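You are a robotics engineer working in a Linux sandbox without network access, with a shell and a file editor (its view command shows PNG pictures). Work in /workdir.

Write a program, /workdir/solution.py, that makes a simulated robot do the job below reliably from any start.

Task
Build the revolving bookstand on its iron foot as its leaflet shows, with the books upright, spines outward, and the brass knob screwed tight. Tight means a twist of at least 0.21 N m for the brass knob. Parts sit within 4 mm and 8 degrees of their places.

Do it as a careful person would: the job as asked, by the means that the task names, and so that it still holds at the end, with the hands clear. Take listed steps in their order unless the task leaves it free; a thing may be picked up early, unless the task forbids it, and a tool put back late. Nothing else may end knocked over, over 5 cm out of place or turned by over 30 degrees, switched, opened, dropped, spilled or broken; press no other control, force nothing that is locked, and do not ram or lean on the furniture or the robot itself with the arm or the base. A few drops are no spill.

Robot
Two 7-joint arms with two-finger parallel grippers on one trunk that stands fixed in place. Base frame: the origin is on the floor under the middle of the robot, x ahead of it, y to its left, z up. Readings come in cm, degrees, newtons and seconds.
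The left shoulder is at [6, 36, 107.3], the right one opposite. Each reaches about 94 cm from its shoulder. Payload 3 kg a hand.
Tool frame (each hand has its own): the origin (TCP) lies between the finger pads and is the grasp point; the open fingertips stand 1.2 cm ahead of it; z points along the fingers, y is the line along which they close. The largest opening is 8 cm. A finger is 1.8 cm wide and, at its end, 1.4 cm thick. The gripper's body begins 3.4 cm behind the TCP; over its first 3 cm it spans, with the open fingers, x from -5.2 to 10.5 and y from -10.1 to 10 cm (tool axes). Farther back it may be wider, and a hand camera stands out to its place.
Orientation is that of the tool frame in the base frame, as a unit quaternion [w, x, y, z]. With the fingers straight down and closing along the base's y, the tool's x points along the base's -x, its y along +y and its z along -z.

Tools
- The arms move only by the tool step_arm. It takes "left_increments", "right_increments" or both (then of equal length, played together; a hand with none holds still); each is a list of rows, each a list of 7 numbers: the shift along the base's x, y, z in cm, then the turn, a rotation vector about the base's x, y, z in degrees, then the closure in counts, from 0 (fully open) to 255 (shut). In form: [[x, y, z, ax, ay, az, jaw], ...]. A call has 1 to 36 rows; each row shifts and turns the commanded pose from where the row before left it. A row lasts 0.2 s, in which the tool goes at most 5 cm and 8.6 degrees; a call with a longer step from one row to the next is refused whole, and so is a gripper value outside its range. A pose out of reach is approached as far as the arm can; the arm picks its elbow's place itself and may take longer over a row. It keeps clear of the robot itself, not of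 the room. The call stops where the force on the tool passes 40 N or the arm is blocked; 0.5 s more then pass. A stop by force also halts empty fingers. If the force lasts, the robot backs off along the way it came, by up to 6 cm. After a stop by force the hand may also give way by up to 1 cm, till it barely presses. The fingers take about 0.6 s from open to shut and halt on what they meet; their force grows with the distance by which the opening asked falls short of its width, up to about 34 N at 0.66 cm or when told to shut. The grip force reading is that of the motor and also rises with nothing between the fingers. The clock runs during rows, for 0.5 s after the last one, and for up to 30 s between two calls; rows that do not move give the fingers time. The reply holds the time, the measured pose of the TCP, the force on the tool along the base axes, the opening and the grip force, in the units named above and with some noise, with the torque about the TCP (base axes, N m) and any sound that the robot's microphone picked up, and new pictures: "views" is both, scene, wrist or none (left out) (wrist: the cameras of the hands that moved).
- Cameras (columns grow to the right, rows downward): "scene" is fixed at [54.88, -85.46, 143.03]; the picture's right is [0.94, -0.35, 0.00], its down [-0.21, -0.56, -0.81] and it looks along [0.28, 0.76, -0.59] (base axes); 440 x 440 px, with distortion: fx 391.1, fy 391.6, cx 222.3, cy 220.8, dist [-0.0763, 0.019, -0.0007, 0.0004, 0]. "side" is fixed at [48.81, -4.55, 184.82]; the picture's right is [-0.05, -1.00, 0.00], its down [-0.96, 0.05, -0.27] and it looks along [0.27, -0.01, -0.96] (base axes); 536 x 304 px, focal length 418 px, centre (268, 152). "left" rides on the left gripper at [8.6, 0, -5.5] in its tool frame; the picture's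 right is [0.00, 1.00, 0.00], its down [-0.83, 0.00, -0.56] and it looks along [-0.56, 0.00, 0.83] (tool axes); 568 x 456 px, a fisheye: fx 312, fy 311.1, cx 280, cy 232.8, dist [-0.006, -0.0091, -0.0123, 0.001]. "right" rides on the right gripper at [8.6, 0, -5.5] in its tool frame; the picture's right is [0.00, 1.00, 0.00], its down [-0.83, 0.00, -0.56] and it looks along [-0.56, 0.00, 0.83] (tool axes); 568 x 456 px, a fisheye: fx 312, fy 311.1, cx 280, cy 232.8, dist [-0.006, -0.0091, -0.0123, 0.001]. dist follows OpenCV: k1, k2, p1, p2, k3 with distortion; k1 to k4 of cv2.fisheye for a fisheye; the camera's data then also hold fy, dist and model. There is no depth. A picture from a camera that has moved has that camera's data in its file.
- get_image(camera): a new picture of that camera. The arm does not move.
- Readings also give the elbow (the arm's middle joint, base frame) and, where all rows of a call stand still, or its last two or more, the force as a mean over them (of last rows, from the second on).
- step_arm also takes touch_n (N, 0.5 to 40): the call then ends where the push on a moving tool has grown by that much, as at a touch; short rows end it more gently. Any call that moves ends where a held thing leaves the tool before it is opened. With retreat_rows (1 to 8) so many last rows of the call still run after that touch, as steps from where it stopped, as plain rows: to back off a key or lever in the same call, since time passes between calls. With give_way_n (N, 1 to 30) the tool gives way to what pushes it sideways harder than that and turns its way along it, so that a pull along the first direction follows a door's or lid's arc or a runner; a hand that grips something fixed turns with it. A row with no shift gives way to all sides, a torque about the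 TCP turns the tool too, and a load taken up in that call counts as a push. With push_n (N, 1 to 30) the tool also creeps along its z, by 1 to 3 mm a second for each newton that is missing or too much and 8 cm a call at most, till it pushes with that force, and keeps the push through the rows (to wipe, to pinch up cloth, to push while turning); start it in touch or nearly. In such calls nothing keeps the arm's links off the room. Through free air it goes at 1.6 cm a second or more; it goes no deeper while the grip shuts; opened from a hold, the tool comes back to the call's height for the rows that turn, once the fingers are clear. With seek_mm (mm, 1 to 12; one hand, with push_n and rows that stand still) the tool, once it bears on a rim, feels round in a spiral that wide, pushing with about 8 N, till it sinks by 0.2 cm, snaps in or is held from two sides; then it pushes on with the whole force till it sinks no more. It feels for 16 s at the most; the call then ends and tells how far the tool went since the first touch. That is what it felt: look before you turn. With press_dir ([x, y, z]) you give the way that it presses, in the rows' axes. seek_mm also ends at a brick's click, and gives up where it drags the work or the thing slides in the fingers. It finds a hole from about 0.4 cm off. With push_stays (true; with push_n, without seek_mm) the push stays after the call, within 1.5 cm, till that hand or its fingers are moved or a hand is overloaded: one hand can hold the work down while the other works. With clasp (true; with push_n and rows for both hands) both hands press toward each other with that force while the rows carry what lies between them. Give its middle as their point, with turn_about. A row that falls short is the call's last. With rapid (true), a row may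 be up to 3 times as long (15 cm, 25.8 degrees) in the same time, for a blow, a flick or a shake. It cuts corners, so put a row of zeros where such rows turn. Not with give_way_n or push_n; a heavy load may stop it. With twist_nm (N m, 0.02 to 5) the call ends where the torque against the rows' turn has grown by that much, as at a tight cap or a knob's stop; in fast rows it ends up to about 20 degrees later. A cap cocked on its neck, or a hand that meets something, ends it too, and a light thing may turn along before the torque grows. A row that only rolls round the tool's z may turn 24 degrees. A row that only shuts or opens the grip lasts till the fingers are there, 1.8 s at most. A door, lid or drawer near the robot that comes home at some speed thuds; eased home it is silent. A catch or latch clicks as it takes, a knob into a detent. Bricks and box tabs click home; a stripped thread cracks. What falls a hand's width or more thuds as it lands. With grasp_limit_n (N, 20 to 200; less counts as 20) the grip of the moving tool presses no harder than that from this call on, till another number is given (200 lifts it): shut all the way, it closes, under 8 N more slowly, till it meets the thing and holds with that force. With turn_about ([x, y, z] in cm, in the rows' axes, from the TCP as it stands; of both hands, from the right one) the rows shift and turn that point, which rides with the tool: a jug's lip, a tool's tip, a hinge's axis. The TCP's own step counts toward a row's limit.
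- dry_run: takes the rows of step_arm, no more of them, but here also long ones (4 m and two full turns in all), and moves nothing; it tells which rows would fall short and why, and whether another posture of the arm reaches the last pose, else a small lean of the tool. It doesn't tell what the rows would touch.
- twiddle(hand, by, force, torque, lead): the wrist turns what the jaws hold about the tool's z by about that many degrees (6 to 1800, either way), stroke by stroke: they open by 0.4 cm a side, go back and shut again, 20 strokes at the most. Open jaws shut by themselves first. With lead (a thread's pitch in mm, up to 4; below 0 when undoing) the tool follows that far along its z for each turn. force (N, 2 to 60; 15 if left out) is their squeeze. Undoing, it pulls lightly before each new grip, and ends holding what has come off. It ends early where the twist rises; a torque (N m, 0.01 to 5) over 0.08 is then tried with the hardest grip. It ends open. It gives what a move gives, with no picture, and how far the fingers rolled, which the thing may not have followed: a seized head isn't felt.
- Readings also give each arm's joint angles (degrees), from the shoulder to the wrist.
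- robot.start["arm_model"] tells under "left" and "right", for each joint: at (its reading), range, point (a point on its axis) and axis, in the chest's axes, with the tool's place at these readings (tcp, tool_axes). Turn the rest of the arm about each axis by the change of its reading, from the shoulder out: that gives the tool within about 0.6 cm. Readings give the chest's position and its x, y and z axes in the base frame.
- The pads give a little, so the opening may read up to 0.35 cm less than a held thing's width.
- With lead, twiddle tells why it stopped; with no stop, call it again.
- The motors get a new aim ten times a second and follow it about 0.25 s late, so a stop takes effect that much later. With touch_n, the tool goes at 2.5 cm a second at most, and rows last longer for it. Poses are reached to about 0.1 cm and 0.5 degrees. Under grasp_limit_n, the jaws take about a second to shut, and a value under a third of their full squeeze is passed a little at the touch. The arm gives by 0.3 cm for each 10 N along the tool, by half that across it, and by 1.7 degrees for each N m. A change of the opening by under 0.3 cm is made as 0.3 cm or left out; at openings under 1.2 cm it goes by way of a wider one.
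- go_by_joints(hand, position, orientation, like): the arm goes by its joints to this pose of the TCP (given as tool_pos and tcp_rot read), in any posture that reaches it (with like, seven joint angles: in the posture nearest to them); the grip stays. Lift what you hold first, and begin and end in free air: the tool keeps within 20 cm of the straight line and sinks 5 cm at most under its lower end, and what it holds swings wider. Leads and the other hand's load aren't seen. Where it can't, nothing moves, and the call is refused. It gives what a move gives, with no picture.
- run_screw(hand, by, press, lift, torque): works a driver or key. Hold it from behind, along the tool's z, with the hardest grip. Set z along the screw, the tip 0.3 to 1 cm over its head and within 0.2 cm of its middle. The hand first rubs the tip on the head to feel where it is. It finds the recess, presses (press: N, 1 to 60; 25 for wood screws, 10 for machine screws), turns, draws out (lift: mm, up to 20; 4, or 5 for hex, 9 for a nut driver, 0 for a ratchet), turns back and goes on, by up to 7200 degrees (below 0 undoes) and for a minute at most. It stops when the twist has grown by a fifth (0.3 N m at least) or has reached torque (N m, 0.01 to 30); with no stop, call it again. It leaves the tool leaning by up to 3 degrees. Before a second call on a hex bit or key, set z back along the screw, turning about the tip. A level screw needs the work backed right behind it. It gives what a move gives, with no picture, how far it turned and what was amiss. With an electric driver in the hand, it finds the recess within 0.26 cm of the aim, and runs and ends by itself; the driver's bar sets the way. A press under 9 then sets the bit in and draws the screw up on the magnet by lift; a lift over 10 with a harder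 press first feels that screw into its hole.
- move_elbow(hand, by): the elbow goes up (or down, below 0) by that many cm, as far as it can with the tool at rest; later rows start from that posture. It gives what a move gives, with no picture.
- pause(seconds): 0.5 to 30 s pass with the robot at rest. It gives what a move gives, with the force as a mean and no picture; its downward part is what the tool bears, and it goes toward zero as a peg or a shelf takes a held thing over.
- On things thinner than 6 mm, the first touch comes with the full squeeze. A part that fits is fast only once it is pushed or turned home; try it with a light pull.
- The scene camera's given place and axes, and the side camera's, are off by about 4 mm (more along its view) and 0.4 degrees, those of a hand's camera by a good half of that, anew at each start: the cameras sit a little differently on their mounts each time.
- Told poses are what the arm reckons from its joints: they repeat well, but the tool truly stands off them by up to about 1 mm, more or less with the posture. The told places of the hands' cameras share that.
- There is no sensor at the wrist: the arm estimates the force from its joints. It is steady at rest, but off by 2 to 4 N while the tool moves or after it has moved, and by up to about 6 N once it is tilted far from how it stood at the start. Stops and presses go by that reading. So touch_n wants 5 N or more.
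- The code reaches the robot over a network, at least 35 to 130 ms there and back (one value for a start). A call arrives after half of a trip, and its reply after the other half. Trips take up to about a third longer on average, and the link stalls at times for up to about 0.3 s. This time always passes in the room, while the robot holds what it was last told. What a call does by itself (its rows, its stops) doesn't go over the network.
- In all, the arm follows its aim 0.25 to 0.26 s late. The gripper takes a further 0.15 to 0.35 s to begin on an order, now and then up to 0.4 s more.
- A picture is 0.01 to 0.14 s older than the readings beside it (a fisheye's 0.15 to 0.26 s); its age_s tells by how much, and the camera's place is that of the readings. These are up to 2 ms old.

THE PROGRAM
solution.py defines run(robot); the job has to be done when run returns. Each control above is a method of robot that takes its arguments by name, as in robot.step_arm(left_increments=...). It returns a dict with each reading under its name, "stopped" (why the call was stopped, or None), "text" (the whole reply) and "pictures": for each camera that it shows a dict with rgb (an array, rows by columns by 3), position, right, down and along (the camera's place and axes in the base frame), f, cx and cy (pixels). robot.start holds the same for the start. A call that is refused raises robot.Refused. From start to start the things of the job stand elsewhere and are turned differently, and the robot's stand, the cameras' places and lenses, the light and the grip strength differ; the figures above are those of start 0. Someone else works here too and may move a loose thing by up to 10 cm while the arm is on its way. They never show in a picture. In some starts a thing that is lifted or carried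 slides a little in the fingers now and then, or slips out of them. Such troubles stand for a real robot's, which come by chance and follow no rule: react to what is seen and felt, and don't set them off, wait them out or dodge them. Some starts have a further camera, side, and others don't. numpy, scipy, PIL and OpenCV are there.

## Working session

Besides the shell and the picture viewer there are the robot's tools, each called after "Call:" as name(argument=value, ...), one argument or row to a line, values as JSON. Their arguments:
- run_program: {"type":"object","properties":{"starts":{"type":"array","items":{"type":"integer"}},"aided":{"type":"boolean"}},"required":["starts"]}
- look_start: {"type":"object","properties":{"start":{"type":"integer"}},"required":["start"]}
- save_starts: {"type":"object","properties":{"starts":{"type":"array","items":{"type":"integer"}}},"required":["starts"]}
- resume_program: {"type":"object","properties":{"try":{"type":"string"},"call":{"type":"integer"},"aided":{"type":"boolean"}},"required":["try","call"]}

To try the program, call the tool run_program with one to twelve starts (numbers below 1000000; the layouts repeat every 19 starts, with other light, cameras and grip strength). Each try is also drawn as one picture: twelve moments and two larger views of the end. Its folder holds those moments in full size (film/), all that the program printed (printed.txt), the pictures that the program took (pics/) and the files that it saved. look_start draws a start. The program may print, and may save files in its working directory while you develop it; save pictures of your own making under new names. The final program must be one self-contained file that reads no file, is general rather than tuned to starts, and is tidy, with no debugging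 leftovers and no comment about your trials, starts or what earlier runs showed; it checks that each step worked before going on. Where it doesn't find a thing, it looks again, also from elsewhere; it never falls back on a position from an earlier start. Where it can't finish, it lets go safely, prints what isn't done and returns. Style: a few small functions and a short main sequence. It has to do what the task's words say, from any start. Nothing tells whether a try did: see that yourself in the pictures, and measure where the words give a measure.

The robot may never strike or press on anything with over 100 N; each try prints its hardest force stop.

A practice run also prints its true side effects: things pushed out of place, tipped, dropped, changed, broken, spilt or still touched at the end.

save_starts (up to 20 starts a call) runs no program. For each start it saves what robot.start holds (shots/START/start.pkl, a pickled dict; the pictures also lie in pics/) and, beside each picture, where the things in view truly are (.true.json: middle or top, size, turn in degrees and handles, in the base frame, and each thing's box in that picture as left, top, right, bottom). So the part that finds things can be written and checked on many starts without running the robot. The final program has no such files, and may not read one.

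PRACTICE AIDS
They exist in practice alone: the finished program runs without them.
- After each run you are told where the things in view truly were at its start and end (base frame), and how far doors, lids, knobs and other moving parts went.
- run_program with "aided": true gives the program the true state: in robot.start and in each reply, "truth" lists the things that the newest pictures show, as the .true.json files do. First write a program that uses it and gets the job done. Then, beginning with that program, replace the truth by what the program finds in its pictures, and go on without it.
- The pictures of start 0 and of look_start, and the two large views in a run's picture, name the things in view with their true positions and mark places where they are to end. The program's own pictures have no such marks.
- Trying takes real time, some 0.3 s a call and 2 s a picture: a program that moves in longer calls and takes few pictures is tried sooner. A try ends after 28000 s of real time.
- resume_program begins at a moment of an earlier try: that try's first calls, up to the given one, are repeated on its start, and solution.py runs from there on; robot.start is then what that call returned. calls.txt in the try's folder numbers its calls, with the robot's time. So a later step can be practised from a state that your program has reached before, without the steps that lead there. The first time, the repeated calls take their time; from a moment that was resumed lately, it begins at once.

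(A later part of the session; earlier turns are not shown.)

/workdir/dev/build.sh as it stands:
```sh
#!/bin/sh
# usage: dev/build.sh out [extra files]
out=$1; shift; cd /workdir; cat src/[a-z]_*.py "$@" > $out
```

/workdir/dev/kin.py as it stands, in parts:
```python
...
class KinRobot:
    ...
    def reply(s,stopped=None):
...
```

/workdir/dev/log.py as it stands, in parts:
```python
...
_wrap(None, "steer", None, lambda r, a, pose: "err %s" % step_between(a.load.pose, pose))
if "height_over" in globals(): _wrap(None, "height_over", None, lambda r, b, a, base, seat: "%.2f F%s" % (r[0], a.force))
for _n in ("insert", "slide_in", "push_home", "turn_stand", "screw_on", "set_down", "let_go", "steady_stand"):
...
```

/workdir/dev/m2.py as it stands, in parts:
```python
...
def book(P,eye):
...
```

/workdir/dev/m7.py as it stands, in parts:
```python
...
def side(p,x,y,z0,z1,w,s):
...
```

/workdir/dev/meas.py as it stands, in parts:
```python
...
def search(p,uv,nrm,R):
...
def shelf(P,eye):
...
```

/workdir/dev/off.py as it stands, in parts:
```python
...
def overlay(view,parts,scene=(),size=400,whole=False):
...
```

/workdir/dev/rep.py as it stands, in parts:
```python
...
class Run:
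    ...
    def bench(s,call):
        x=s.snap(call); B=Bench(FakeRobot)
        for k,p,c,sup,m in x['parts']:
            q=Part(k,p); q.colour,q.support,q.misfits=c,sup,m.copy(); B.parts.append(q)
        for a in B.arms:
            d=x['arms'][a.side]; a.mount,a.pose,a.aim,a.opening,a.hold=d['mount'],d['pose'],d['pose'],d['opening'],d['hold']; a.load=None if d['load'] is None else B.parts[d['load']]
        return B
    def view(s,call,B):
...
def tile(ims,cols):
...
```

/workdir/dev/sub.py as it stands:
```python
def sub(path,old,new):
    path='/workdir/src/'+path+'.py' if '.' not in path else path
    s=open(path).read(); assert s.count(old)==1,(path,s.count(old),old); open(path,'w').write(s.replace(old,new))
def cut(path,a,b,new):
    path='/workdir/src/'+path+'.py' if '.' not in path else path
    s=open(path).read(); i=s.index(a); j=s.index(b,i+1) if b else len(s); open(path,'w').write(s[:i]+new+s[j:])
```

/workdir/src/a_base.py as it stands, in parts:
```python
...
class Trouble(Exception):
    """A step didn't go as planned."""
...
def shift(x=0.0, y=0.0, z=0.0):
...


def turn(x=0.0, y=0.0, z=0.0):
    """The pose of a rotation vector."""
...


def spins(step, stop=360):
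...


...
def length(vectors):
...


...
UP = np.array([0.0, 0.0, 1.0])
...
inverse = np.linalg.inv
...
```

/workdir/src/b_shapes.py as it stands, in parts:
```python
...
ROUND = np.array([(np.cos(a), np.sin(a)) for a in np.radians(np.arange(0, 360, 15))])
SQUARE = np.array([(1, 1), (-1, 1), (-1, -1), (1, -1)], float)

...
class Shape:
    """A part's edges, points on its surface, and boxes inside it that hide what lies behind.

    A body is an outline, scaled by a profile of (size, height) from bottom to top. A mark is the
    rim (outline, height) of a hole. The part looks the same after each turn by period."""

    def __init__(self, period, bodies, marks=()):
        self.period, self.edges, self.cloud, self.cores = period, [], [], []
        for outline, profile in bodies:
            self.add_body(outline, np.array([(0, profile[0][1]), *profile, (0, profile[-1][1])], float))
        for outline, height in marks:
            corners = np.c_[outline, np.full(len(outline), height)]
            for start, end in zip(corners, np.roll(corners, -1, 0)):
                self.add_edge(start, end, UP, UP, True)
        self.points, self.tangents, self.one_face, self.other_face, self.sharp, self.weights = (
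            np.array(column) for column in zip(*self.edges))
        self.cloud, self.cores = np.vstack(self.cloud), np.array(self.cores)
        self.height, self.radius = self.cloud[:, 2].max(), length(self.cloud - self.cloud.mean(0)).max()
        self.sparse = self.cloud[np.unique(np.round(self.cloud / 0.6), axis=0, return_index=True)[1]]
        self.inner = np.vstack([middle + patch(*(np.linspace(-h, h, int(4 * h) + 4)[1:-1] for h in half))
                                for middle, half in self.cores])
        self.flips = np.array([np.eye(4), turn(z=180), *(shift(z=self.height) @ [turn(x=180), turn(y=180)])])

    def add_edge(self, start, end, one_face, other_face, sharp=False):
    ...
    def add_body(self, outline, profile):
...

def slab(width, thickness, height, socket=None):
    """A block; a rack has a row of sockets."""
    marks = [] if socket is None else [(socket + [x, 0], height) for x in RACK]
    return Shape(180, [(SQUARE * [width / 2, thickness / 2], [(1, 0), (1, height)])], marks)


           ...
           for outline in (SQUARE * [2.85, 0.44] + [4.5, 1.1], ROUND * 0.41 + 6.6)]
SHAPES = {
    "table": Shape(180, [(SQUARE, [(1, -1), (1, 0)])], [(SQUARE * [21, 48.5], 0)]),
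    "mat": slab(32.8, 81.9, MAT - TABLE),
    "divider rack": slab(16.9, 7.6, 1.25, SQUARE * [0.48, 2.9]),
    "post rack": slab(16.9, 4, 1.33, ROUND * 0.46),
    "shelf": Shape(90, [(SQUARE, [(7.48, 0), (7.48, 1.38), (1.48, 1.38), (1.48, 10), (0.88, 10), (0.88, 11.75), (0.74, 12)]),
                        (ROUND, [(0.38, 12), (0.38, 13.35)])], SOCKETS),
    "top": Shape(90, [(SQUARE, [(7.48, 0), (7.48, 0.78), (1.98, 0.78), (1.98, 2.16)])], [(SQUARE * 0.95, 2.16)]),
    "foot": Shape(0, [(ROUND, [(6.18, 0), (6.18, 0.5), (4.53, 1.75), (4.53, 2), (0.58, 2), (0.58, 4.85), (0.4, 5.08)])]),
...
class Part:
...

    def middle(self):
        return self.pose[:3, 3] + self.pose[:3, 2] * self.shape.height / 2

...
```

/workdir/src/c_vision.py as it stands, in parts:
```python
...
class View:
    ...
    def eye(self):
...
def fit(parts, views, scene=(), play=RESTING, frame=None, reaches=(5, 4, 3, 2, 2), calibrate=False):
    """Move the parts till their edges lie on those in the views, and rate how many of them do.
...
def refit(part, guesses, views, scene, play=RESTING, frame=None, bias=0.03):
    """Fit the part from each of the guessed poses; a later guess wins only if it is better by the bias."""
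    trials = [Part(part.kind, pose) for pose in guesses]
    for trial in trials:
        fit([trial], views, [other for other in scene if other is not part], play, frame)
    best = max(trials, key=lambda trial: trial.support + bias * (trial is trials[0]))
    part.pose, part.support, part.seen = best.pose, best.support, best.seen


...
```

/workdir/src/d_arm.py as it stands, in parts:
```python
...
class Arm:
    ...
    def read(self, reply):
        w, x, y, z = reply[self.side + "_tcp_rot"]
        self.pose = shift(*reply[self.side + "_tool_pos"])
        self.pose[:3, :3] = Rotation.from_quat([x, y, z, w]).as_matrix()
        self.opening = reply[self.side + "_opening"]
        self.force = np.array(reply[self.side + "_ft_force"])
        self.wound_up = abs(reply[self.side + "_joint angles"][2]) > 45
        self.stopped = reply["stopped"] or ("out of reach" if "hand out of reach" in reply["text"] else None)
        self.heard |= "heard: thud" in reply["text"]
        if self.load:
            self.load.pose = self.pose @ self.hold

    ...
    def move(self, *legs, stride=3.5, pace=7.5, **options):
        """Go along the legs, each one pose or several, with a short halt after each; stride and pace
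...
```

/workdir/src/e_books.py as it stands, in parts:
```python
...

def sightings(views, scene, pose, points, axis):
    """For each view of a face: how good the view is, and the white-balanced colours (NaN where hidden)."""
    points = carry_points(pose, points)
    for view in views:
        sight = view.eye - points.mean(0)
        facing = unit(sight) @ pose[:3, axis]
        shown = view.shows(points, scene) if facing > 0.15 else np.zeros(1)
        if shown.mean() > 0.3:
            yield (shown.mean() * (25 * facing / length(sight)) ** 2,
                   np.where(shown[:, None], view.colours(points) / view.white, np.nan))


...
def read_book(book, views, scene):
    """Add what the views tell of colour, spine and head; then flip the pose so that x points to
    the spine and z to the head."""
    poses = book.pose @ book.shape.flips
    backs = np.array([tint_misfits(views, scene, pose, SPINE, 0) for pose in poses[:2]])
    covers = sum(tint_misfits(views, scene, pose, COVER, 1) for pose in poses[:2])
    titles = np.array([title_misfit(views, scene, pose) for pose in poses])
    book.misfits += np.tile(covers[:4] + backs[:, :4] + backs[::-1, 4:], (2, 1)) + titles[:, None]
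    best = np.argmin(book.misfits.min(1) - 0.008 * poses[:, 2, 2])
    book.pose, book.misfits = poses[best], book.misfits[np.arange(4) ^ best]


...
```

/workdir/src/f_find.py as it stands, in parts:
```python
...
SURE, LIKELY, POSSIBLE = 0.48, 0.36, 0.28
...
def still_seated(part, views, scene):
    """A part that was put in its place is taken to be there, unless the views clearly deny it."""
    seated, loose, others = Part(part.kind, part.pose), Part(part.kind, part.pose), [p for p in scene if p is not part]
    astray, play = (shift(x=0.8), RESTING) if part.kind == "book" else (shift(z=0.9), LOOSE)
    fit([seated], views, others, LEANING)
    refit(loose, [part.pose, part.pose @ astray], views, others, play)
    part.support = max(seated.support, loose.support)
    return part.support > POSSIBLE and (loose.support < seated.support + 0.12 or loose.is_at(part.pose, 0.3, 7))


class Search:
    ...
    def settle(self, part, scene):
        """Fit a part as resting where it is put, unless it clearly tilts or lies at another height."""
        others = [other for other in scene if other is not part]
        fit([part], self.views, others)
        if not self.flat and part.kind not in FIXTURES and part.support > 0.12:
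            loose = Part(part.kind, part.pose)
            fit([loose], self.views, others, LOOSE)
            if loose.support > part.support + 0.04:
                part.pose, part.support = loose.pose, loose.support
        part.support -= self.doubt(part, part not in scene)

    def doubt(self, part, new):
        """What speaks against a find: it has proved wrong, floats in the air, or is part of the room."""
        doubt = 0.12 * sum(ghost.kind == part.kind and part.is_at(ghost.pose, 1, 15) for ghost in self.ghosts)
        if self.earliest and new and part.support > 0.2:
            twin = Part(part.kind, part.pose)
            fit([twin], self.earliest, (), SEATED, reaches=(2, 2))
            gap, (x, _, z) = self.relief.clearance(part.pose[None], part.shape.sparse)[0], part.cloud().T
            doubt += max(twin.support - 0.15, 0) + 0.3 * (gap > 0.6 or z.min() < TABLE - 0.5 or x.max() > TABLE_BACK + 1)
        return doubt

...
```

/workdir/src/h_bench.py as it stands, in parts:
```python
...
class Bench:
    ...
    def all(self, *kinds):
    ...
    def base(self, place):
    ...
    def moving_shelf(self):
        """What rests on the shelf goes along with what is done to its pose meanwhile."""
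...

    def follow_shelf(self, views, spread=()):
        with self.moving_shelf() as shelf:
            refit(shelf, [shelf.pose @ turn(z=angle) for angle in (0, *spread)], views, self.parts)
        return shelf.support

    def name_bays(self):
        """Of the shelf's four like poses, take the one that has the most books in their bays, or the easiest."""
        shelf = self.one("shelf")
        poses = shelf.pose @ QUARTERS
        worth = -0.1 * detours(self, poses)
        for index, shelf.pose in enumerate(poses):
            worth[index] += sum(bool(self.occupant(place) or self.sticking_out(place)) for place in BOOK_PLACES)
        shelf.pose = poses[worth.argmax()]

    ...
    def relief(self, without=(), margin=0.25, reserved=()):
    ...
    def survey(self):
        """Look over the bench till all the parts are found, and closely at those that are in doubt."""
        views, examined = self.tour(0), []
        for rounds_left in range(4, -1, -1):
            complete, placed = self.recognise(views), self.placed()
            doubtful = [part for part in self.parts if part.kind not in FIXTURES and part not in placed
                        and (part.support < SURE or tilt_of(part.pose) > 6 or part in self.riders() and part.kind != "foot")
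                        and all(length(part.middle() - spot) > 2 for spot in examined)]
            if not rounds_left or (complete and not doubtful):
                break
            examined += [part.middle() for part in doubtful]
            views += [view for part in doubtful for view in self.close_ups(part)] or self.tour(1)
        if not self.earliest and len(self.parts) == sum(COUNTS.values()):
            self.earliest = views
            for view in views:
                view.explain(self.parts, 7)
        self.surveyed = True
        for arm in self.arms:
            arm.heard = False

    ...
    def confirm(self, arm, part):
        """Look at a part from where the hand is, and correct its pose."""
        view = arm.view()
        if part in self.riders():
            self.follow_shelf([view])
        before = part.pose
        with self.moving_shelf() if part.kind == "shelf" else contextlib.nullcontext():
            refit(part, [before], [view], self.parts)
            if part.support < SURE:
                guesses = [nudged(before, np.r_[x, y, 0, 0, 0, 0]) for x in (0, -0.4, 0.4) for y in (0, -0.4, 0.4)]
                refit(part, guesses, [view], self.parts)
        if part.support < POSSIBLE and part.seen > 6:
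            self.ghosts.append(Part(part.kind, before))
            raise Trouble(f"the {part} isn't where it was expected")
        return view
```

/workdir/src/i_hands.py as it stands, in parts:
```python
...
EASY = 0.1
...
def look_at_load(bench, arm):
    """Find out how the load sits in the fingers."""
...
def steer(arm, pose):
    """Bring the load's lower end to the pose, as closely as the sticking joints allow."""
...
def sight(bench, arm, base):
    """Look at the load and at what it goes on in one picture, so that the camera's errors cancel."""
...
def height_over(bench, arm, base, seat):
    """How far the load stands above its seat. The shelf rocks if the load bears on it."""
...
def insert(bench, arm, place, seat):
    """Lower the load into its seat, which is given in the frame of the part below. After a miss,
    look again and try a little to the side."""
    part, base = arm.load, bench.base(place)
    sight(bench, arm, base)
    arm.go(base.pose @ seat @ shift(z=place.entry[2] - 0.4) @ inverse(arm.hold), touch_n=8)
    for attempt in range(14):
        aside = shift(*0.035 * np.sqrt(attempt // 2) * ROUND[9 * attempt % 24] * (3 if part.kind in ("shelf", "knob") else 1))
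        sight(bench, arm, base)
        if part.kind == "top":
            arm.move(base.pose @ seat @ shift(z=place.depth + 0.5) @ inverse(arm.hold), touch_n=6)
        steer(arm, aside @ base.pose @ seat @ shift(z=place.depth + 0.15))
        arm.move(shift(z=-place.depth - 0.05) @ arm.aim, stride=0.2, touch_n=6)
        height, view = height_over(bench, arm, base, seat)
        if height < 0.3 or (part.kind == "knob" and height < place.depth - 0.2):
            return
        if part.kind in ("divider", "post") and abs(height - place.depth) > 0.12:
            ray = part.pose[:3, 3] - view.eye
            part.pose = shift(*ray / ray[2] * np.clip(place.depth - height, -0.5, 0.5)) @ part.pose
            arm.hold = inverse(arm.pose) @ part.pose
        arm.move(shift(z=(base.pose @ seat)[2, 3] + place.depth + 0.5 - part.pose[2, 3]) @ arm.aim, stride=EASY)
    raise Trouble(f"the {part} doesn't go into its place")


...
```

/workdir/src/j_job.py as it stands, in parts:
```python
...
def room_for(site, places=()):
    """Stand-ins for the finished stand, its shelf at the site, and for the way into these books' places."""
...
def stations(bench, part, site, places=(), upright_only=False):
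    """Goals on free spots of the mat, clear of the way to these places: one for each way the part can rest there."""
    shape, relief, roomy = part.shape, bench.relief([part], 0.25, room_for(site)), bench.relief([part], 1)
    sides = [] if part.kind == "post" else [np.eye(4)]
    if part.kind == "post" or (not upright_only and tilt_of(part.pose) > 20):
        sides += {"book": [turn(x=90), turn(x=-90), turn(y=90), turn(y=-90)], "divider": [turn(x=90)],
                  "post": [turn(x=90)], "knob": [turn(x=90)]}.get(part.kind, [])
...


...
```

View /workdir/v/a.png

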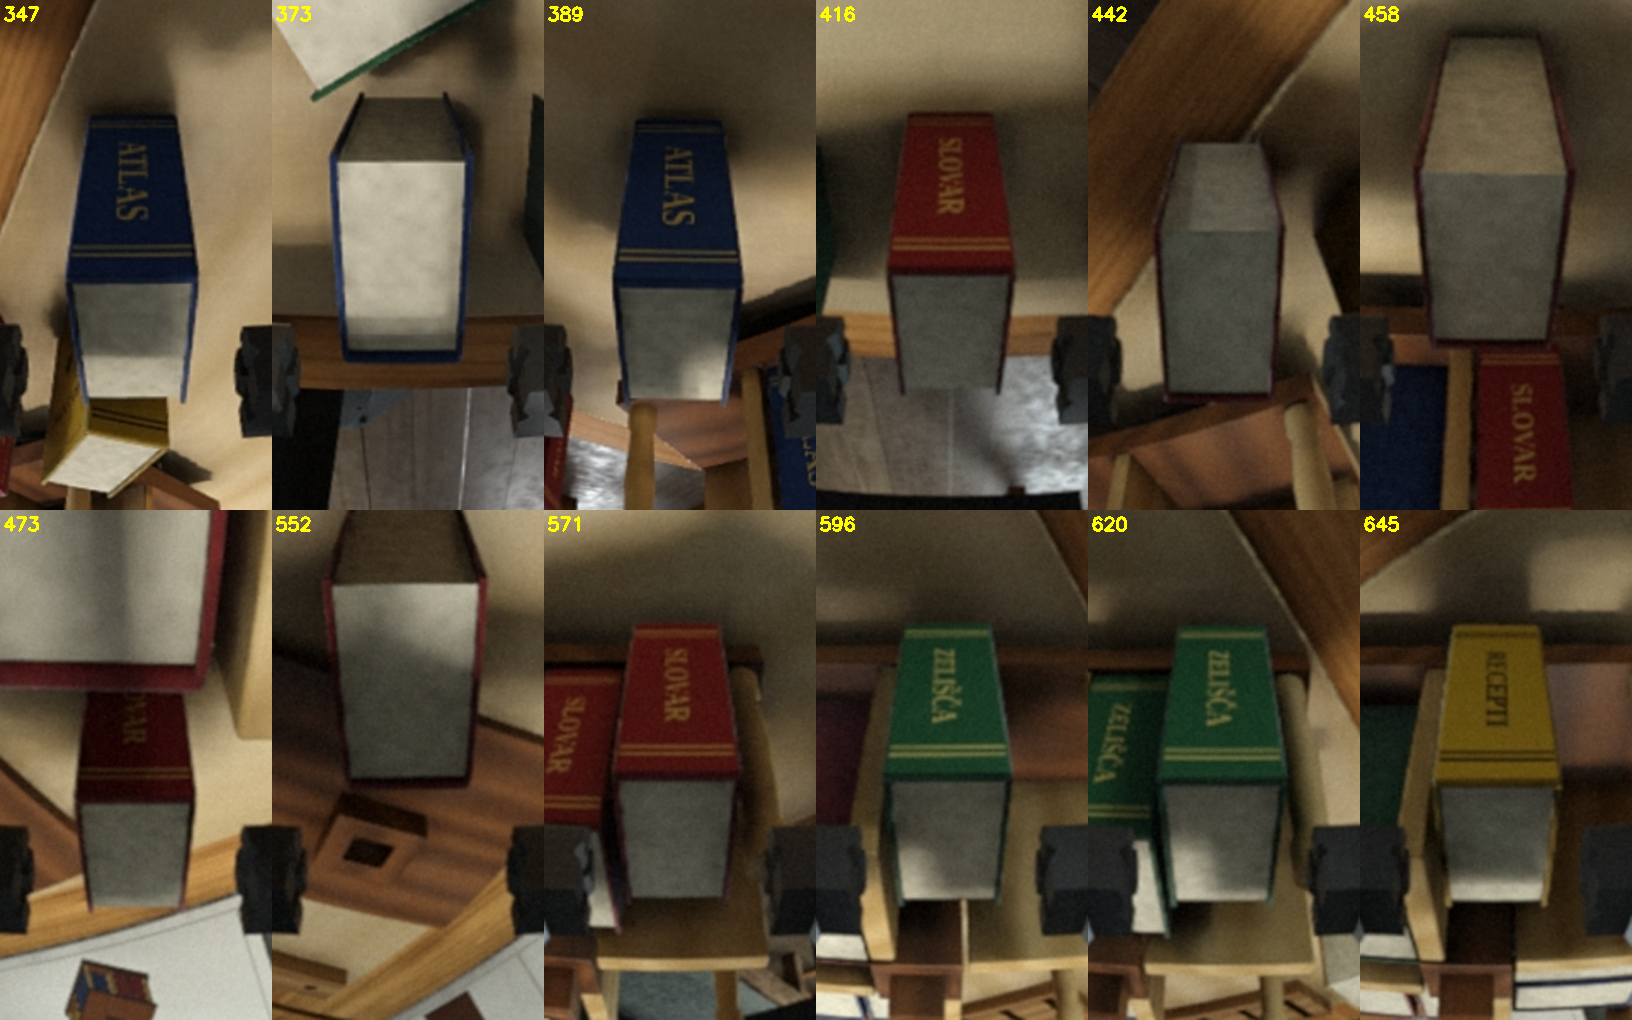

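```bash
cd /workdir/dev; OMP_NUM_THREADS=1 python3 - <<'EOF'
from rep import *
R=Run('050_start77'); ims=[]
for c in (442,446,449,454):
    B=R.bench(c); v=R.view(c,B); q=min(B.all('book'),key=lambda q:length(q.middle()-v.hand[:3,3]))
    T=[x for cc,t in R.truths if cc==c for x in t if 'red' in x['name']]
    print(c,q.middle(),[(x['centre'],x['size']) for x in T], v.hand[:3,3])
    ims.append(overlay(v,[q],B.parts,400))
cv2.imwrite('/workdir/v/a.png',tile(ims,4))
EOF
```

```text
442 [59.71 10.29 78.7 ] [([59.6, 10.4, 78.7], [3.0, 5.5, 7.6]), ([72.2, -6.0, 82.1], [3.0, 5.5, 7.6])] [59.23 11.05 85.5 ]
446 [59.77 10.27 80.35] [([59.6, 10.4, 80.4], [3.0, 5.5, 7.6]), ([72.2, -6.0, 82.1], [3.0, 5.5, 7.6])] [58.71 11.7  83.8 ]
449 [ 81.6  -10.56  79.95] [([81.8, -10.5, 79.9], [3.0, 5.5, 7.6]), ([72.2, -6.0, 82.1], [3.0, 5.5, 7.6])] [ 83.09 -11.31  83.41]
454 [ 81.23 -10.13  78.7 ] [([81.8, -10.5, 78.7], [3.0, 5.5, 7.6]), ([72.2, -6.0, 82.1], [3.0, 5.5, 7.6])] [ 82.24 -10.71  85.39]
```

View /workdir/v/a.png

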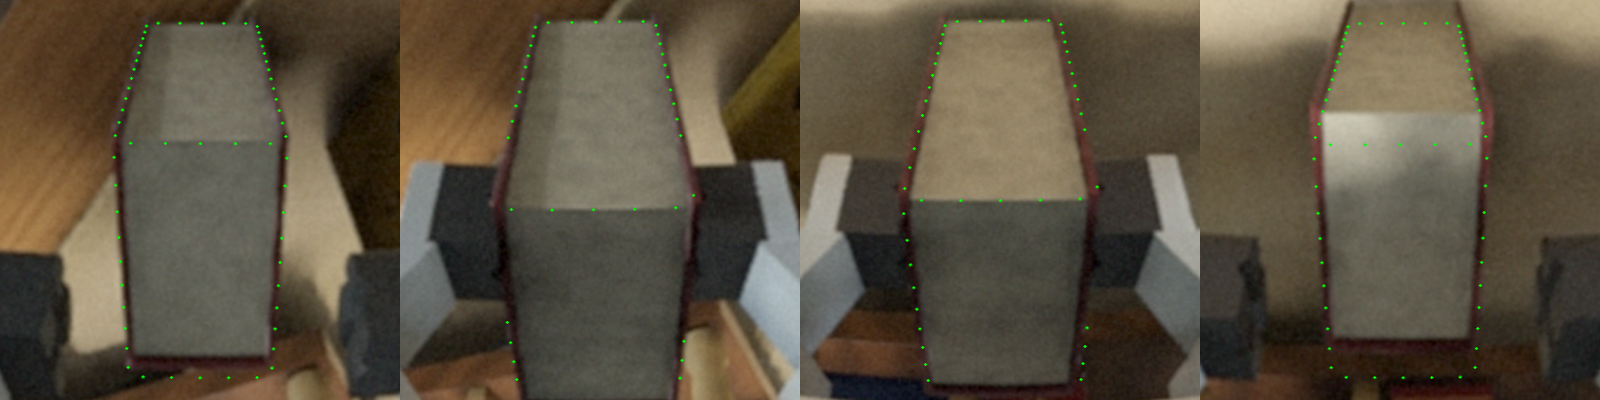

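```bash
cd /workdir/dev && cat > /tmp/e1.py <<'EOF'
from sub import *
import re
cut('b_shapes','''    A body is an outline''','''        self.points, self.tangents''','''    A body is an outline, scaled by a profile of (size, height) from bottom to top. A line is a further
    edge, with the normals of the faces beside it. The part looks the same after each turn by period."""

    def __init__(self, period, bodies, lines=(), only_lines=False):
        self.period, self.edges, self.cloud, self.cores = period, [], [], []
        for outline, profile in bodies:
            self.add_body(outline, np.array([(0, profile[0][1]), *profile, (0, profile[-1][1])], float))
        if only_lines:
            self.edges.clear()
        for line in lines:
            self.add_edge(*np.array(line, float), True)
''')
cut('b_shapes','def slab(','SHAPES = {','''def rim(outline, height):
    """The lines round a hole."""
    corners = np.c_[outline, np.full(len(outline), height)]
    return [(start, end, UP, UP) for start, end in zip(corners, np.roll(corners, -1, 0))]


def slab(width, thickness, height, *lines):
    return Shape(180, [(SQUARE * [width / 2, thickness / 2], [(1, 0), (1, height)])], *lines)


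QUARTERS, RACK = spins(90), (-6.45, -2.15, 2.15, 6.45)
SOCKETS = [line for quarter in QUARTERS for outline in (SQUARE * [2.85, 0.44] + [4.5, 1.1], ROUND * 0.41 + 6.6)
           for line in rim(outline @ quarter[:2, :2].T, 1.38)]
''')
sub('b_shapes','[(SQUARE * [21, 48.5], 0)]','rim(SQUARE * [21, 48.5], 0)')
sub('b_shapes','1.25, SQUARE * [0.48, 2.9]),','1.25, [line for x in RACK for line in rim(SQUARE * [0.48, 2.9] + [x, 0], 1.25)]),')
sub('b_shapes','1.33, ROUND * 0.46),','1.33, [line for x in RACK for line in rim(ROUND * 0.46 + [x, 0], 1.33)]),')
sub('b_shapes','[(SQUARE * 0.95, 2.16)]','rim(SQUARE * 0.95, 2.16)')
sub('b_shapes','''    def middle(self):''','''    def twin(self, pose=None):
        twin = Part(self.kind, self.pose if pose is None else pose)
        twin.shape = self.shape
        return twin

    def middle(self):''')
sub('c_vision','[Part(part.kind, pose) for pose in guesses]','[part.twin(pose) for pose in guesses]')
sub('f_find','Part(part.kind, part.pose), Part(part.kind, part.pose), [p for p in scene if p is not part]','part.twin(), part.twin(), [other for other in scene if other is not part]')
sub('f_find','loose = Part(part.kind, part.pose)','loose = part.twin()')
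sub('f_find','twin = Part(part.kind, part.pose)','twin = part.twin()')
sub('e_books','''def sightings(''','''def book_lines():
    """What is seen of a book whose spine faces along x: covers, the paper between them, and bands on the spine."""
    x, y, z = np.eye(3)
    quarter = np.array([((-2.73, 1.49, 3.8), (2.73, 1.49, 3.8), y, z), ((-2.58, 1.33, 3.8), (2.5, 1.33, 3.8), z, z),
                        ((2.73, 1.49, 0), (2.73, 1.49, 3.8), x, y), ((-2.73, 1.49, 0), (-2.73, 1.49, 3.8), -x, y),
                        ((-2.6, 1.33, 0), (-2.6, 1.33, 3.7), -x, -x), ((-2.58, 0, 3.72), (-2.58, 1.33, 3.72), -x, z),
                        ((2.73, 0, 3.8), (2.73, 1.49, 3.8), x, z), ((2.5, 0, 3.78), (2.5, 1.33, 3.78), z, z),
                        ((2.73, 0, 3.15), (2.73, 1.4, 3.15), x, x), ((2.73, 0, 2.7), (2.73, 1.4, 2.7), x, x)])
    lines = np.vstack([quarter * (1, side, end) for side in (1, -1) for end in (1, -1)])
    lines[:, :2, 2] += 3.8
    return lines


BOUND_BOOK = slab(5.45, 2.95, 7.6, book_lines(), True)


def sightings(''')
sub('e_books','''    book.pose, book.misfits = poses[best], book.misfits[np.arange(4) ^ best]''','''    book.pose, book.misfits, book.shape = poses[best], book.misfits[np.arange(4) ^ best], BOUND_BOOK''')
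sub('/workdir/dev/rep.py',"B.parts.append(q)\n","B.parts.append(q)\n            if c: q.shape=BOUND_BOOK\n")
sub('/workdir/dev/res.py',"B.parts.append(q)\n","B.parts.append(q)\n        if c: q.shape = BOUND_BOOK\n")
EOF
PYTHONPATH=$PYTHONPATH:. python3 /tmp/e1.py;  OMP_NUM_THREADS=1 python3 - <<'EOF'
from rep import *
R=Run('050_start77'); ims=[]
for c in (442,454,373,552,347,416,596,645):
    B=R.bench(c); v=R.view(c,B); q=min(B.all('book'),key=lambda q:length(q.middle()-v.hand[:3,3]))
    refit(q,[q.pose@shift(x,y) for x in(0,-.5,.5) for y in (0,-.15,.15)],[v],B.parts)
    T=[x['centre'] for cc,t in R.truths if cc==c for x in t if length(q.middle()-x['centre'])<2]
    print(c,q.support,q.seen,q.middle()-T[0] if T else '')
    ims.append(overlay(v,[q],B.parts,420))
cv2.imwrite('/workdir/v/a.png',tile(ims,4))
EOF
```

```text
442 0.6225688222728881 41.91999999999999 [ 0.13 -0.12 -0.  ]
454 0.6797281095931118 41.91999999999999 [-0.    0.04  0.  ]
373 0.648826808214073 41.91999999999998 [-0.01 -0.01 -0.  ]
552 0.680833882855775 41.91999999999999 [ 0.06 -0.02 -0.  ]
347 0.7562715925027668 56.09999999999999 [ 0.17 -0.09  0.  ]
416 0.758661829777719 56.09999999999997 [-0.   -0.04  0.  ]
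596 0.7330331299841719 56.099999999999966 
645 0.6986147571500574 56.09999999999997 [ 0.08  0.04 -0.04]
```

View /workdir/v/a.png

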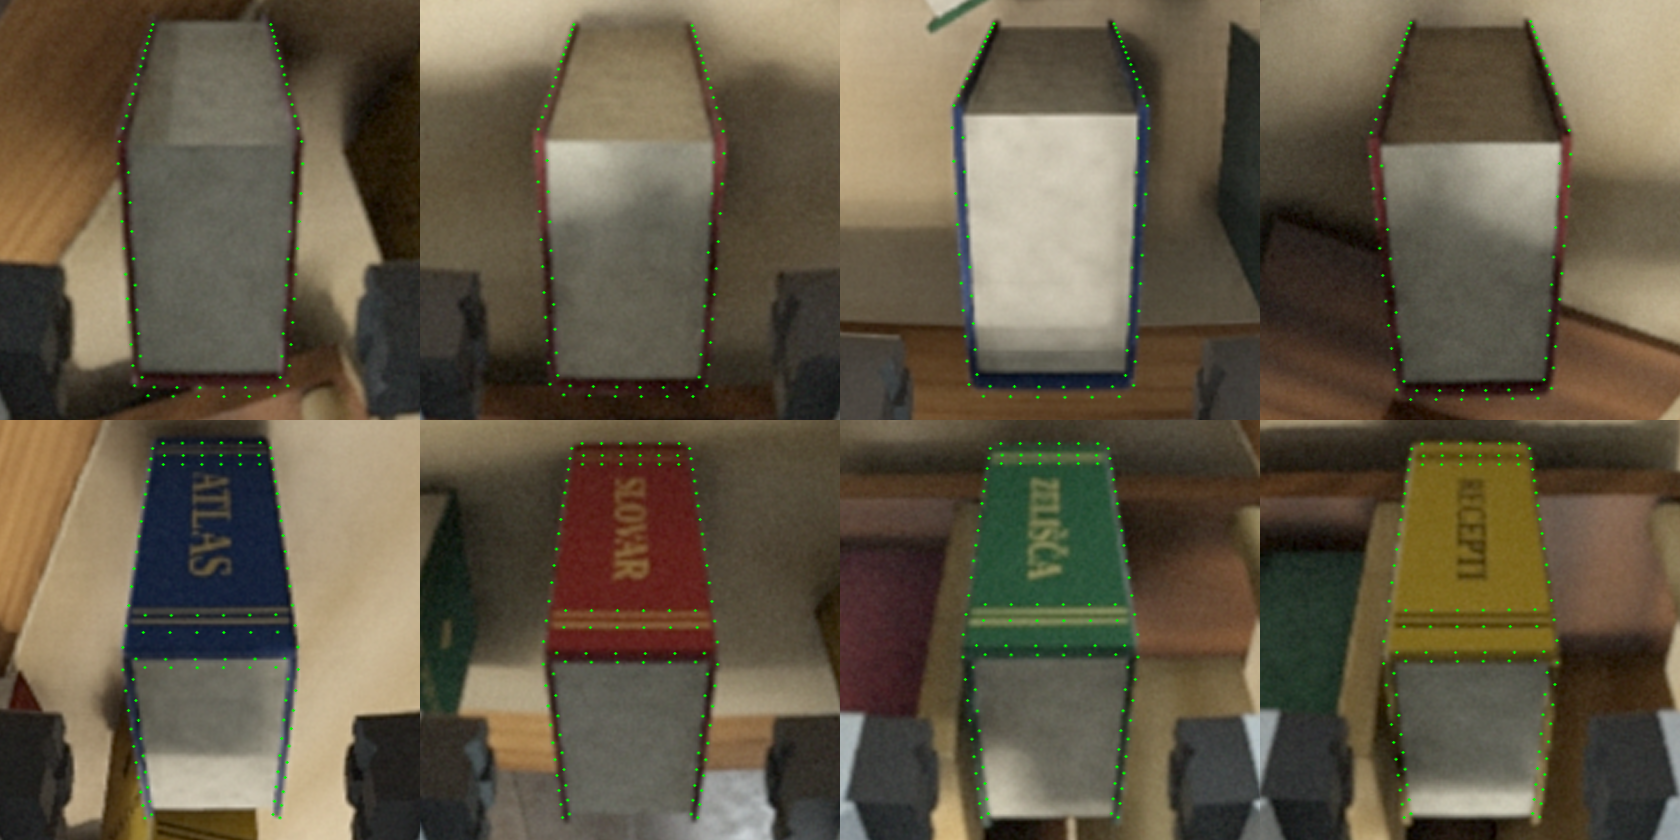

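```bash
cd /workdir/dev && cat > /tmp/cal.py <<'EOF'
from rep import *
import re
def mk(p):
    x, y, z = np.eye(3); L,W,H,w,f,fh,s,b1,b2=p
    quarter = np.array([((-L, W, H), (L, W, H), y, z), ((-f, w, H), (s, w, H), z, z),((L, W, 0), (L, W, H), x, y), ((-L, W, 0), (-L, W, H), -x, y),
        ((-f, w, 0), (-f, w, fh), -x, -x), ((-f, 0, fh), (-f, w, fh), -x, z),((L, 0, H), (L, W, H), x, z), ((s, 0, fh), (s, w, fh), z, z),((L, 0, b1), (L, 1.4, b1), x, x), ((L, 0, b2), (L, 1.4, b2), x, x)])
    lines = np.vstack([quarter * (1, side, end) for side in (1, -1) for end in (1, -1)]); lines[:, :2, 2] += 3.8
    S=slab(5.45,2.95,7.6,lines,True); S.cores[0,1]-=(.3,.1,.2); return S
D=[]
for n in ('050_start77','050_start78','050_start79'):
    R=Run(n); C=[int(re.search(r'c(\d+)',l)[1]) for l in open(R.dir+'/log.txt') if 'confirm' in l and 'book' in l and 'T[' in l]
    for c in C:
        B=R.bench(c); v=R.view(c,B); q=min(B.all('book'),key=lambda q:length(q.middle()-v.hand[:3,3]))
        T=[x['centre'] for cc,t in R.truths if cc==c for x in t if length(q.middle()-x['centre'])<2][0]
        D.append((v,shift(*(T-q.middle())[:2])@q.pose,[p for p in B.parts if p is not q and length(p.middle()-q.middle())<9]))
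def ev(p):
    S=mk(p); out=[]
    for v,pose,sc in D:
        q=Part('book',pose); q.shape=S; fit([q],[v],sc,(1,1,.05,.02,.02,10),reaches=(3,2,2)); out.append([q.support,*(inverse(pose)@q.pose)[:3,3]])
    return np.array(out)
p=np.array([2.73,1.49,3.8,1.33,2.58,3.72,2.5,3.12,2.75]); best=ev(p)[:,0].mean(); print(len(D),best)
for step in (.06,.06,.03,.03):
    for i in range(len(p)):
        for d in (step,-step):
            p2=p.copy(); p2[i]+=d; s=ev(p2)[:,0].mean()
            if s>best: best,p=s,p2; break
    print(best,p,flush=True)
E=ev(p); print(E.mean(0),E.std(0),E[:,0].min())
EOF
OMP_NUM_THREADS=1 PYTHONPATH=$PYTHONPATH:. python3 /tmp/cal.py
```

```text
59 0.7063214786909195
0.7298252497305416 [2.73 1.49 3.8  1.33 2.52 3.66 2.56 3.18 2.75]
0.74496820605509 [2.73 1.49 3.8  1.33 2.52 3.66 2.62 3.24 2.75]
0.7474774986455349 [2.73 1.49 3.77 1.3  2.52 3.66 2.62 3.24 2.75]
0.7503893339588811 [2.7  1.49 3.77 1.3  2.52 3.66 2.59 3.24 2.78]
[ 0.75  0.   -0.02  0.01] [0.11 0.07 0.04 0.05] 0.4834574725394516
```

```bash
cd /workdir/dev && cat > /tmp/e1.py <<'EOF'
from sub import *
cut('e_books','def book_lines','def sightings','''def bound_book():
    """A book's shape in full, its spine facing along x: covers, the paper between them, and bands on the spine."""
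    x, y, z = np.eye(3)
    quarter = np.array([((-2.72, 1.49, 3.78), (2.72, 1.49, 3.78), y, z), ((-2.52, 1.31, 3.78), (2.6, 1.31, 3.78), z, z),
                        ((2.72, 1.49, 0), (2.72, 1.49, 3.78), x, y), ((-2.72, 1.49, 0), (-2.72, 1.49, 3.78), -x, y),
                        ((-2.52, 1.31, 0), (-2.52, 1.31, 3.66), -x, -x), ((-2.52, 0, 3.66), (-2.52, 1.31, 3.66), -x, z),
                        ((2.72, 0, 3.78), (2.72, 1.49, 3.78), x, z), ((2.6, 0, 3.66), (2.6, 1.31, 3.66), z, z),
                        ((2.72, 0, 3.24), (2.72, 1.4, 3.24), x, x), ((2.72, 0, 2.77), (2.72, 1.4, 2.77), x, x)])
    lines = np.vstack([quarter * (1, side, end) for side in (1, -1) for end in (1, -1)])
    lines[:, :2, 2] += 3.8
    shape = slab(5.45, 2.95, 7.6, lines, True)
    shape.cores[0, 1] -= (0.25, 0.05, 0.15)
    return shape


BOUND_BOOK = bound_book()


''')
cut('h_bench','''            refit(part, [before], [view], self.parts)''','''        if part.support < POSSIBLE and part.seen''','''            guesses = [shift(x, y) @ before for x in (0, -0.45, 0.45) for y in (0, -0.45, 0.45)]
            refit(part, guesses, [view], self.parts, bias=0.05)
''')
EOF
PYTHONPATH=$PYTHONPATH:. python3 /tmp/e1.py; cat > /tmp/t.py <<'EOF'
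from rep import *
import re
rng=np.random.default_rng(0); O={}; H={}; t0=time.time(); n=0
for name in ('050_start77','050_start78','050_start79','050_start80'):
    R=Run(name); L=open(R.dir+'/log.txt').read().split('\n')
    for l in L:
        m=re.search(r'c(\d+) +-> confirm (?:\w+ )?(\w+) \[([-.\d]+) ([-.\d]+)',l)
        if m and 'T[' in l:
            c=int(m[1]); B=R.bench(c); v=R.view(c,B); q=min(B.all(m[2]),key=lambda q:length(q.pose[:2,3]-[float(m[3]),float(m[4])]))
            T=min((x['centre'] for cc,t in R.truths if cc==c for x in t if m[2] in x['name']),key=lambda x:length(q.middle()-x))
            q.pose=shift(*(T-q.middle())[:2]+rng.uniform(-.4,.4,2))@q.pose; v.arm.view=lambda:v
            try: B.confirm(v.arm,q)
            except Trouble as e: print(name,c,e)
            e=length((q.middle()-T)[:2]); O.setdefault(q.kind,[]).append((e,q.support)); n+=1
            if e>.28: print(name,c,q,'%.2f s%.2f'%(e,q.support))
        m=re.search(r'c(\d+) +-> look_at_load',l)
        if m:
            c=int(m[1]); B=R.bench(c); v=R.view(c,B); a=v.arm; a.view=lambda:v; look_at_load(B,a); H.setdefault(a.load.kind,[]).append(a.load.support)
for k,v in O.items(): v=np.array(v); print(k,len(v),'err',np.percentile(v[:,0],[50,90,100]),'sup',np.percentile(v[:,1],[0,10,50]))
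for k,v in H.items(): print('held',k,len(v),np.percentile(v,[0,10,50,90]))
print(time.time()-t0,n)
EOF
OMP_NUM_THREADS=1 PYTHONPATH=$PYTHONPATH:. python3 /tmp/t.py
```

```text
050_start77 385 blue book 0.39 s0.49
050_start78 464 blue book 0.35 s0.79
050_start78 477 blue book 0.34 s0.63
050_start78 514 red book 0.34 s0.74
050_start79 63 blue book 0.33 s0.61
050_start79 335 blue book 0.29 s0.73
050_start79 412 red book 0.37 s0.62
050_start79 491 yellow book 0.28 s0.60
book 63 err [0.15 0.29 0.39] sup [0.39 0.5  0.66]
foot 12 err [0.07 0.2  0.22] sup [0.44 0.55 0.69]
shelf 11 err [0.1  0.15 0.16] sup [0.61 0.62 0.68]
divider 29 err [0.1  0.17 0.25] sup [0.65 0.74 0.81]
post 14 err [0.07 0.17 0.21] sup [0.52 0.55 0.63]
held book 83 [0.35 0.56 0.74 0.8 ]
held knob 11 [0.56 0.63 0.67 0.7 ]
held foot 8 [0.59 0.59 0.62 0.7 ]
held shelf 12 [0.72 0.73 0.79 0.81]
held divider 83 [0.52 0.6  0.83 0.87]
held post 42 [0.54 0.58 0.64 0.7 ]
held top 9 [0.69 0.73 0.78 0.81]
20.568589687347412 129
```

```bash
cd /workdir/dev && cat > /tmp/t2.py <<'EOF'
from rep import *
ims=[]
for name,c in (('77',385),('78',464),('78',477),('78',514),('79',63),('79',335),('79',412),('79',491)):
    R=Run('050_start'+name); B=R.bench(c); v=R.view(c,B); q=min(B.all('book'),key=lambda q:length(q.middle()-v.hand[:3,3]))
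    T=min((x['centre'] for cc,t in R.truths if cc==c for x in t),key=lambda x:length(q.middle()-x)); tp=shift(*(T-q.middle())[:2])@q.pose
    out=[]
    for x in (-.45,-.2,0,.2,.45):
        t=q.twin(tp@shift(x)); fit([t],[v],[p for p in B.parts if p is not q]); out.append('%.2f,%.2f:%.2f'%(*(inverse(tp)@t.pose)[:2,3],t.support))
    print(name,c,'old',(inverse(tp)@q.pose)[:2,3],'z%.2f'%(q.middle()-T)[2],*out)
    refit(q,[tp@shift(x) for x in (0,-.45,.45)],[v],B.parts); ims.append(overlay(v,[q],B.parts,380))
cv2.imwrite('/workdir/v/a.png',tile(ims,4))
EOF
OMP_NUM_THREADS=1 PYTHONPATH=$PYTHONPATH:. python3 /tmp/t2.py
```

```text
77 385 old [0.24 0.05] z0.00 -0.28,0.06:0.50 -0.17,0.02:0.54 0.08,0.07:0.80 0.11,0.07:0.74 0.34,0.02:0.44
78 464 old [-0.08 -0.08] z-0.00 -0.35,-0.08:0.79 -0.07,-0.08:0.91 -0.07,-0.08:0.91 0.21,-0.08:0.58 0.45,-0.07:0.47
78 477 old [ 0.01 -0.09] z-0.01 -0.36,-0.04:0.61 -0.22,-0.04:0.62 -0.03,-0.05:0.82 0.20,-0.06:0.58 0.43,-0.06:0.54
78 514 old [-0.08 -0.09] z0.00 -0.36,-0.08:0.76 -0.18,-0.09:0.68 -0.07,-0.09:0.85 0.21,-0.07:0.51 0.43,-0.07:0.49
79 63 old [ 0.   -0.07] z0.00 -0.37,-0.07:0.63 -0.27,-0.07:0.75 0.01,-0.07:0.84 0.01,-0.07:0.85 0.46,-0.04:0.53
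79 335 old [-0.3  -0.03] z-0.03 -0.34,-0.03:0.71 -0.30,-0.03:0.74 -0.02,-0.04:0.88 0.02,-0.04:0.70 0.44,-0.02:0.51
79 412 old [-0.07  0.03] z-0.04 -0.36,-0.04:0.66 -0.07,-0.02:0.80 -0.07,-0.02:0.80 0.11,-0.03:0.46 0.43,-0.04:0.49
79 491 old [-0.03 -0.03] z-0.00 -0.32,-0.03:0.67 -0.26,-0.03:0.77 0.02,-0.04:0.80 0.03,-0.04:0.79 0.47,-0.04:0.47
```

View /workdir/v/a.png

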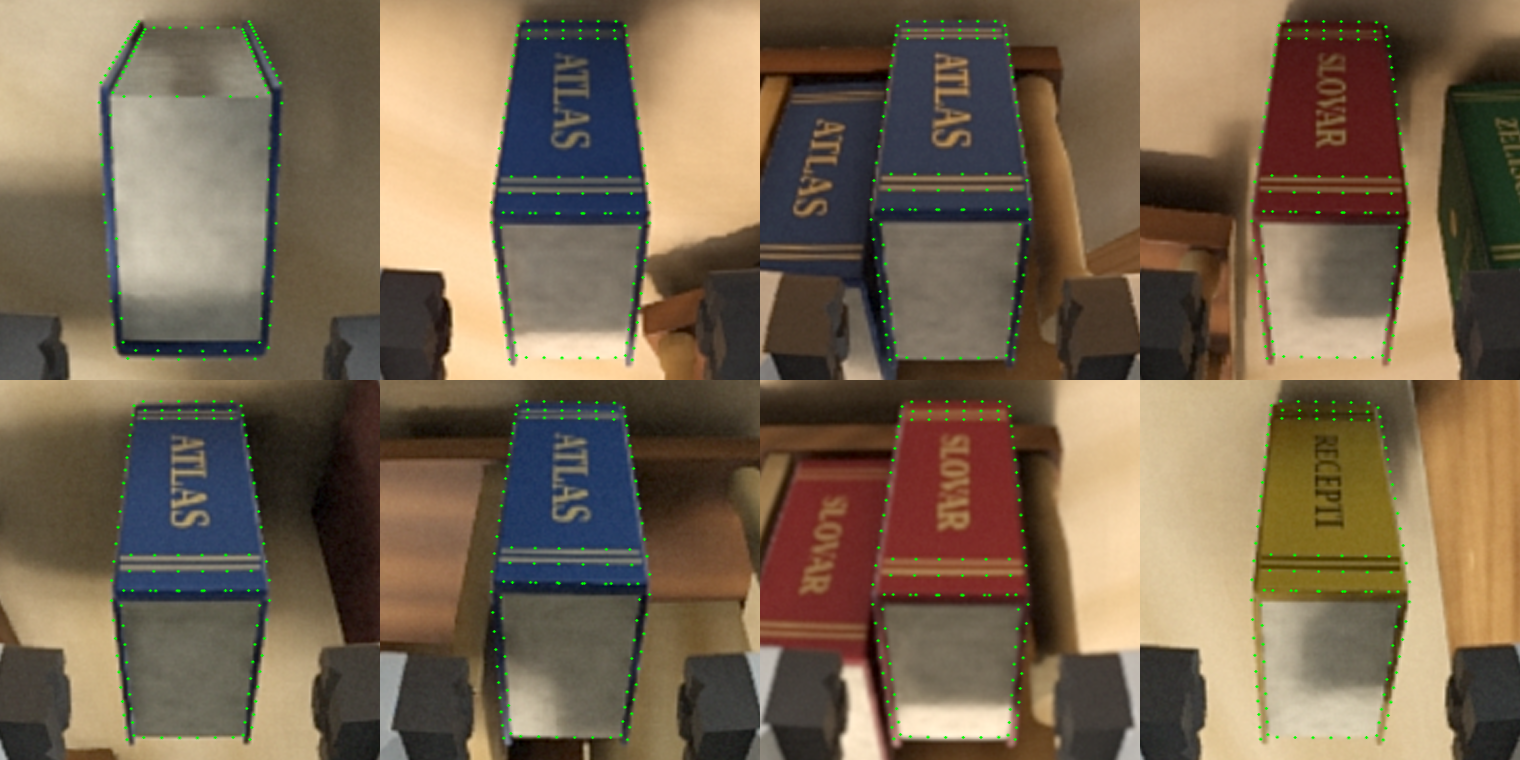

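```bash
cd /workdir/dev && cat > /tmp/e1.py <<'EOF'
from sub import *
sub('e_books','((2.6, 0, 3.66), (2.6, 1.31, 3.66), z, z)','((2.43, 0, 3.76), (2.43, 1.31, 3.76), z, z)')
sub('e_books','(2.6, 1.31, 3.78)','(2.43, 1.31, 3.78)')
sub('b_shapes','''SQUARE = np''','''SPIRAL = np.array([np.sqrt(index) * ROUND[9 * index % 24] for index in range(14)])
SQUARE = np''')
sub('h_bench','''            guesses = [shift(x, y) @ before for x in (0, -0.45, 0.45) for y in (0, -0.45, 0.45)]
            refit(part, guesses, [view], self.parts, bias=0.05)
''','''            refit(part, [shift(*0.17 * offset) @ before for offset in SPIRAL], [view], self.parts)
''')
cut('h_bench','''    def follow_shelf''','''    def name_bays''','''    def follow_shelf(self, views, spread=()):
        """Fit the stand anew, also from a little aside and as turned by these angles."""
        with self.moving_shelf() as shelf:
            refit(shelf, [shelf.pose @ turn(z=angle) for angle in (0, *spread)], views, self.parts)
            if shelf.support < 0.6:
                refit(shelf, [shift(*0.25 * offset) @ shelf.pose for offset in SPIRAL[:8]], views, self.parts, bias=0.06)
        return shelf.support

''')
sub('h_bench','''(part.support < SURE or tilt_of''','''(part.support < (LIKELY if part.kind == "post" else SURE) or tilt_of''')
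sub('i_hands','''    if part.support < SURE:
        slid = Part(part.kind, before)
''','''    if part.support < 0.65:
        slid = part.twin()
''')
cut('i_hands','''    for attempt in range(14):''','''    raise Trouble(f"the {part} doesn't go into its place")''','''    heights = []
    for offset in np.repeat(SPIRAL[:5], 2, 0) * (0.1 if part.kind in ("shelf", "knob") else 0.04):
        sight(bench, arm, base)
        if part.kind == "top":
            arm.move(base.pose @ seat @ shift(z=place.depth + 0.5) @ inverse(arm.hold), touch_n=6)
        steer(arm, shift(*offset) @ base.pose @ seat @ shift(z=place.depth + 0.15))
        home = shift(z=-place.depth - 0.05) @ arm.aim
        for stride in (0.2, EASY):
            arm.move(home, stride=stride, touch_n=6)
            height, view = height_over(bench, arm, base, seat)
            if height < 0.3 or (part.kind == "knob" and height < place.depth - 0.2):
                return
            if height > place.depth - 0.25:
                break
        heights.append(height)
        if len(heights) > 1 and abs(height - heights[-2]) < 0.1 < abs(height - place.depth) - 0.1:
            ray = part.pose[:3, 3] - view.eye
            part.pose = shift(*ray / ray[2] * np.clip(place.depth - height, -0.5, 0.5)) @ part.pose
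            arm.hold = inverse(arm.pose) @ part.pose
        arm.move(shift(z=(base.pose @ seat)[2, 3] + place.depth + 0.5 - part.pose[2, 3]) @ arm.aim, stride=EASY)
''')
sub('i_hands','''    look again and try a little to the side."""''','''    look again and try a little to the side. A load that twice meets the rim at the same wrong height
    is nearer to the camera than was thought, or farther."""''')
sub('j_job','bench.relief([part], 0.25, room_for(site)), bench.relief([part], 1)','bench.relief([part], 0.75, room_for(site)), bench.relief([part], 1)')
sub('d_arm','''        self.force = np.array(reply[self.side + "_ft_force"])
''','')
sub('/workdir/dev/log.py','''"%.2f F%s" % (r[0], a.force)''','''"%.2f" % r[0]''')
EOF
PYTHONPATH=$PYTHONPATH:. python3 /tmp/e1.py; export OMP_NUM_THREADS=1; python3 kin.py 39 40 > /tmp/a.txt 2>&1 & PYTHONPATH=$PYTHONPATH:. python3 /tmp/t.py; python3 kin.py 43 | cut -c1-200|tail; wait; cut -c1-200 /tmp/a.txt | tail
```

```text
book 63 err [0.08 0.16 0.26] sup [0.53 0.68 0.8 ]
foot 12 err [0.07 0.18 0.21] sup [0.54 0.61 0.69]
shelf 11 err [0.07 0.15 0.16] sup [0.6  0.68 0.75]
divider 29 err [0.11 0.17 0.24] sup [0.65 0.75 0.81]
post 14 err [0.06 0.17 0.21] sup [0.54 0.56 0.63]
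held book 83 [0.35 0.54 0.73 0.82]
held knob 11 [0.56 0.63 0.67 0.7 ]
held foot 8 [0.59 0.59 0.62 0.7 ]
held shelf 12 [0.72 0.73 0.79 0.81]
held divider 83 [0.52 0.6  0.83 0.87]
held post 42 [0.54 0.58 0.64 0.7 ]
held top 9 [0.69 0.73 0.78 0.81]
28.97550368309021 129
Done.
43 cpu 53 sim 1137 carried 292 calls 475 pics 183 site [69. -3.] 150 aside Lboo0 Lboo0 Rboo0 Rfoo0 Ldiv4 Rboo9 Rboo10 Lboo13 Lboo14 Rboo16
Done.
39 cpu 45 sim 1092 carried 251 calls 442 pics 171 site [69. -3.] -30 aside Rboo0 Lboo0 Lkno0 Rfoo0 Ldiv4 Rboo10 Lboo12
Done.
40 cpu 43 sim 1060 carried 251 calls 428 pics 167 site [67.5 -3. ] 144 aside Rboo0 Lboo0 Rfoo0 Ldiv4 Rboo14 Rboo16
```

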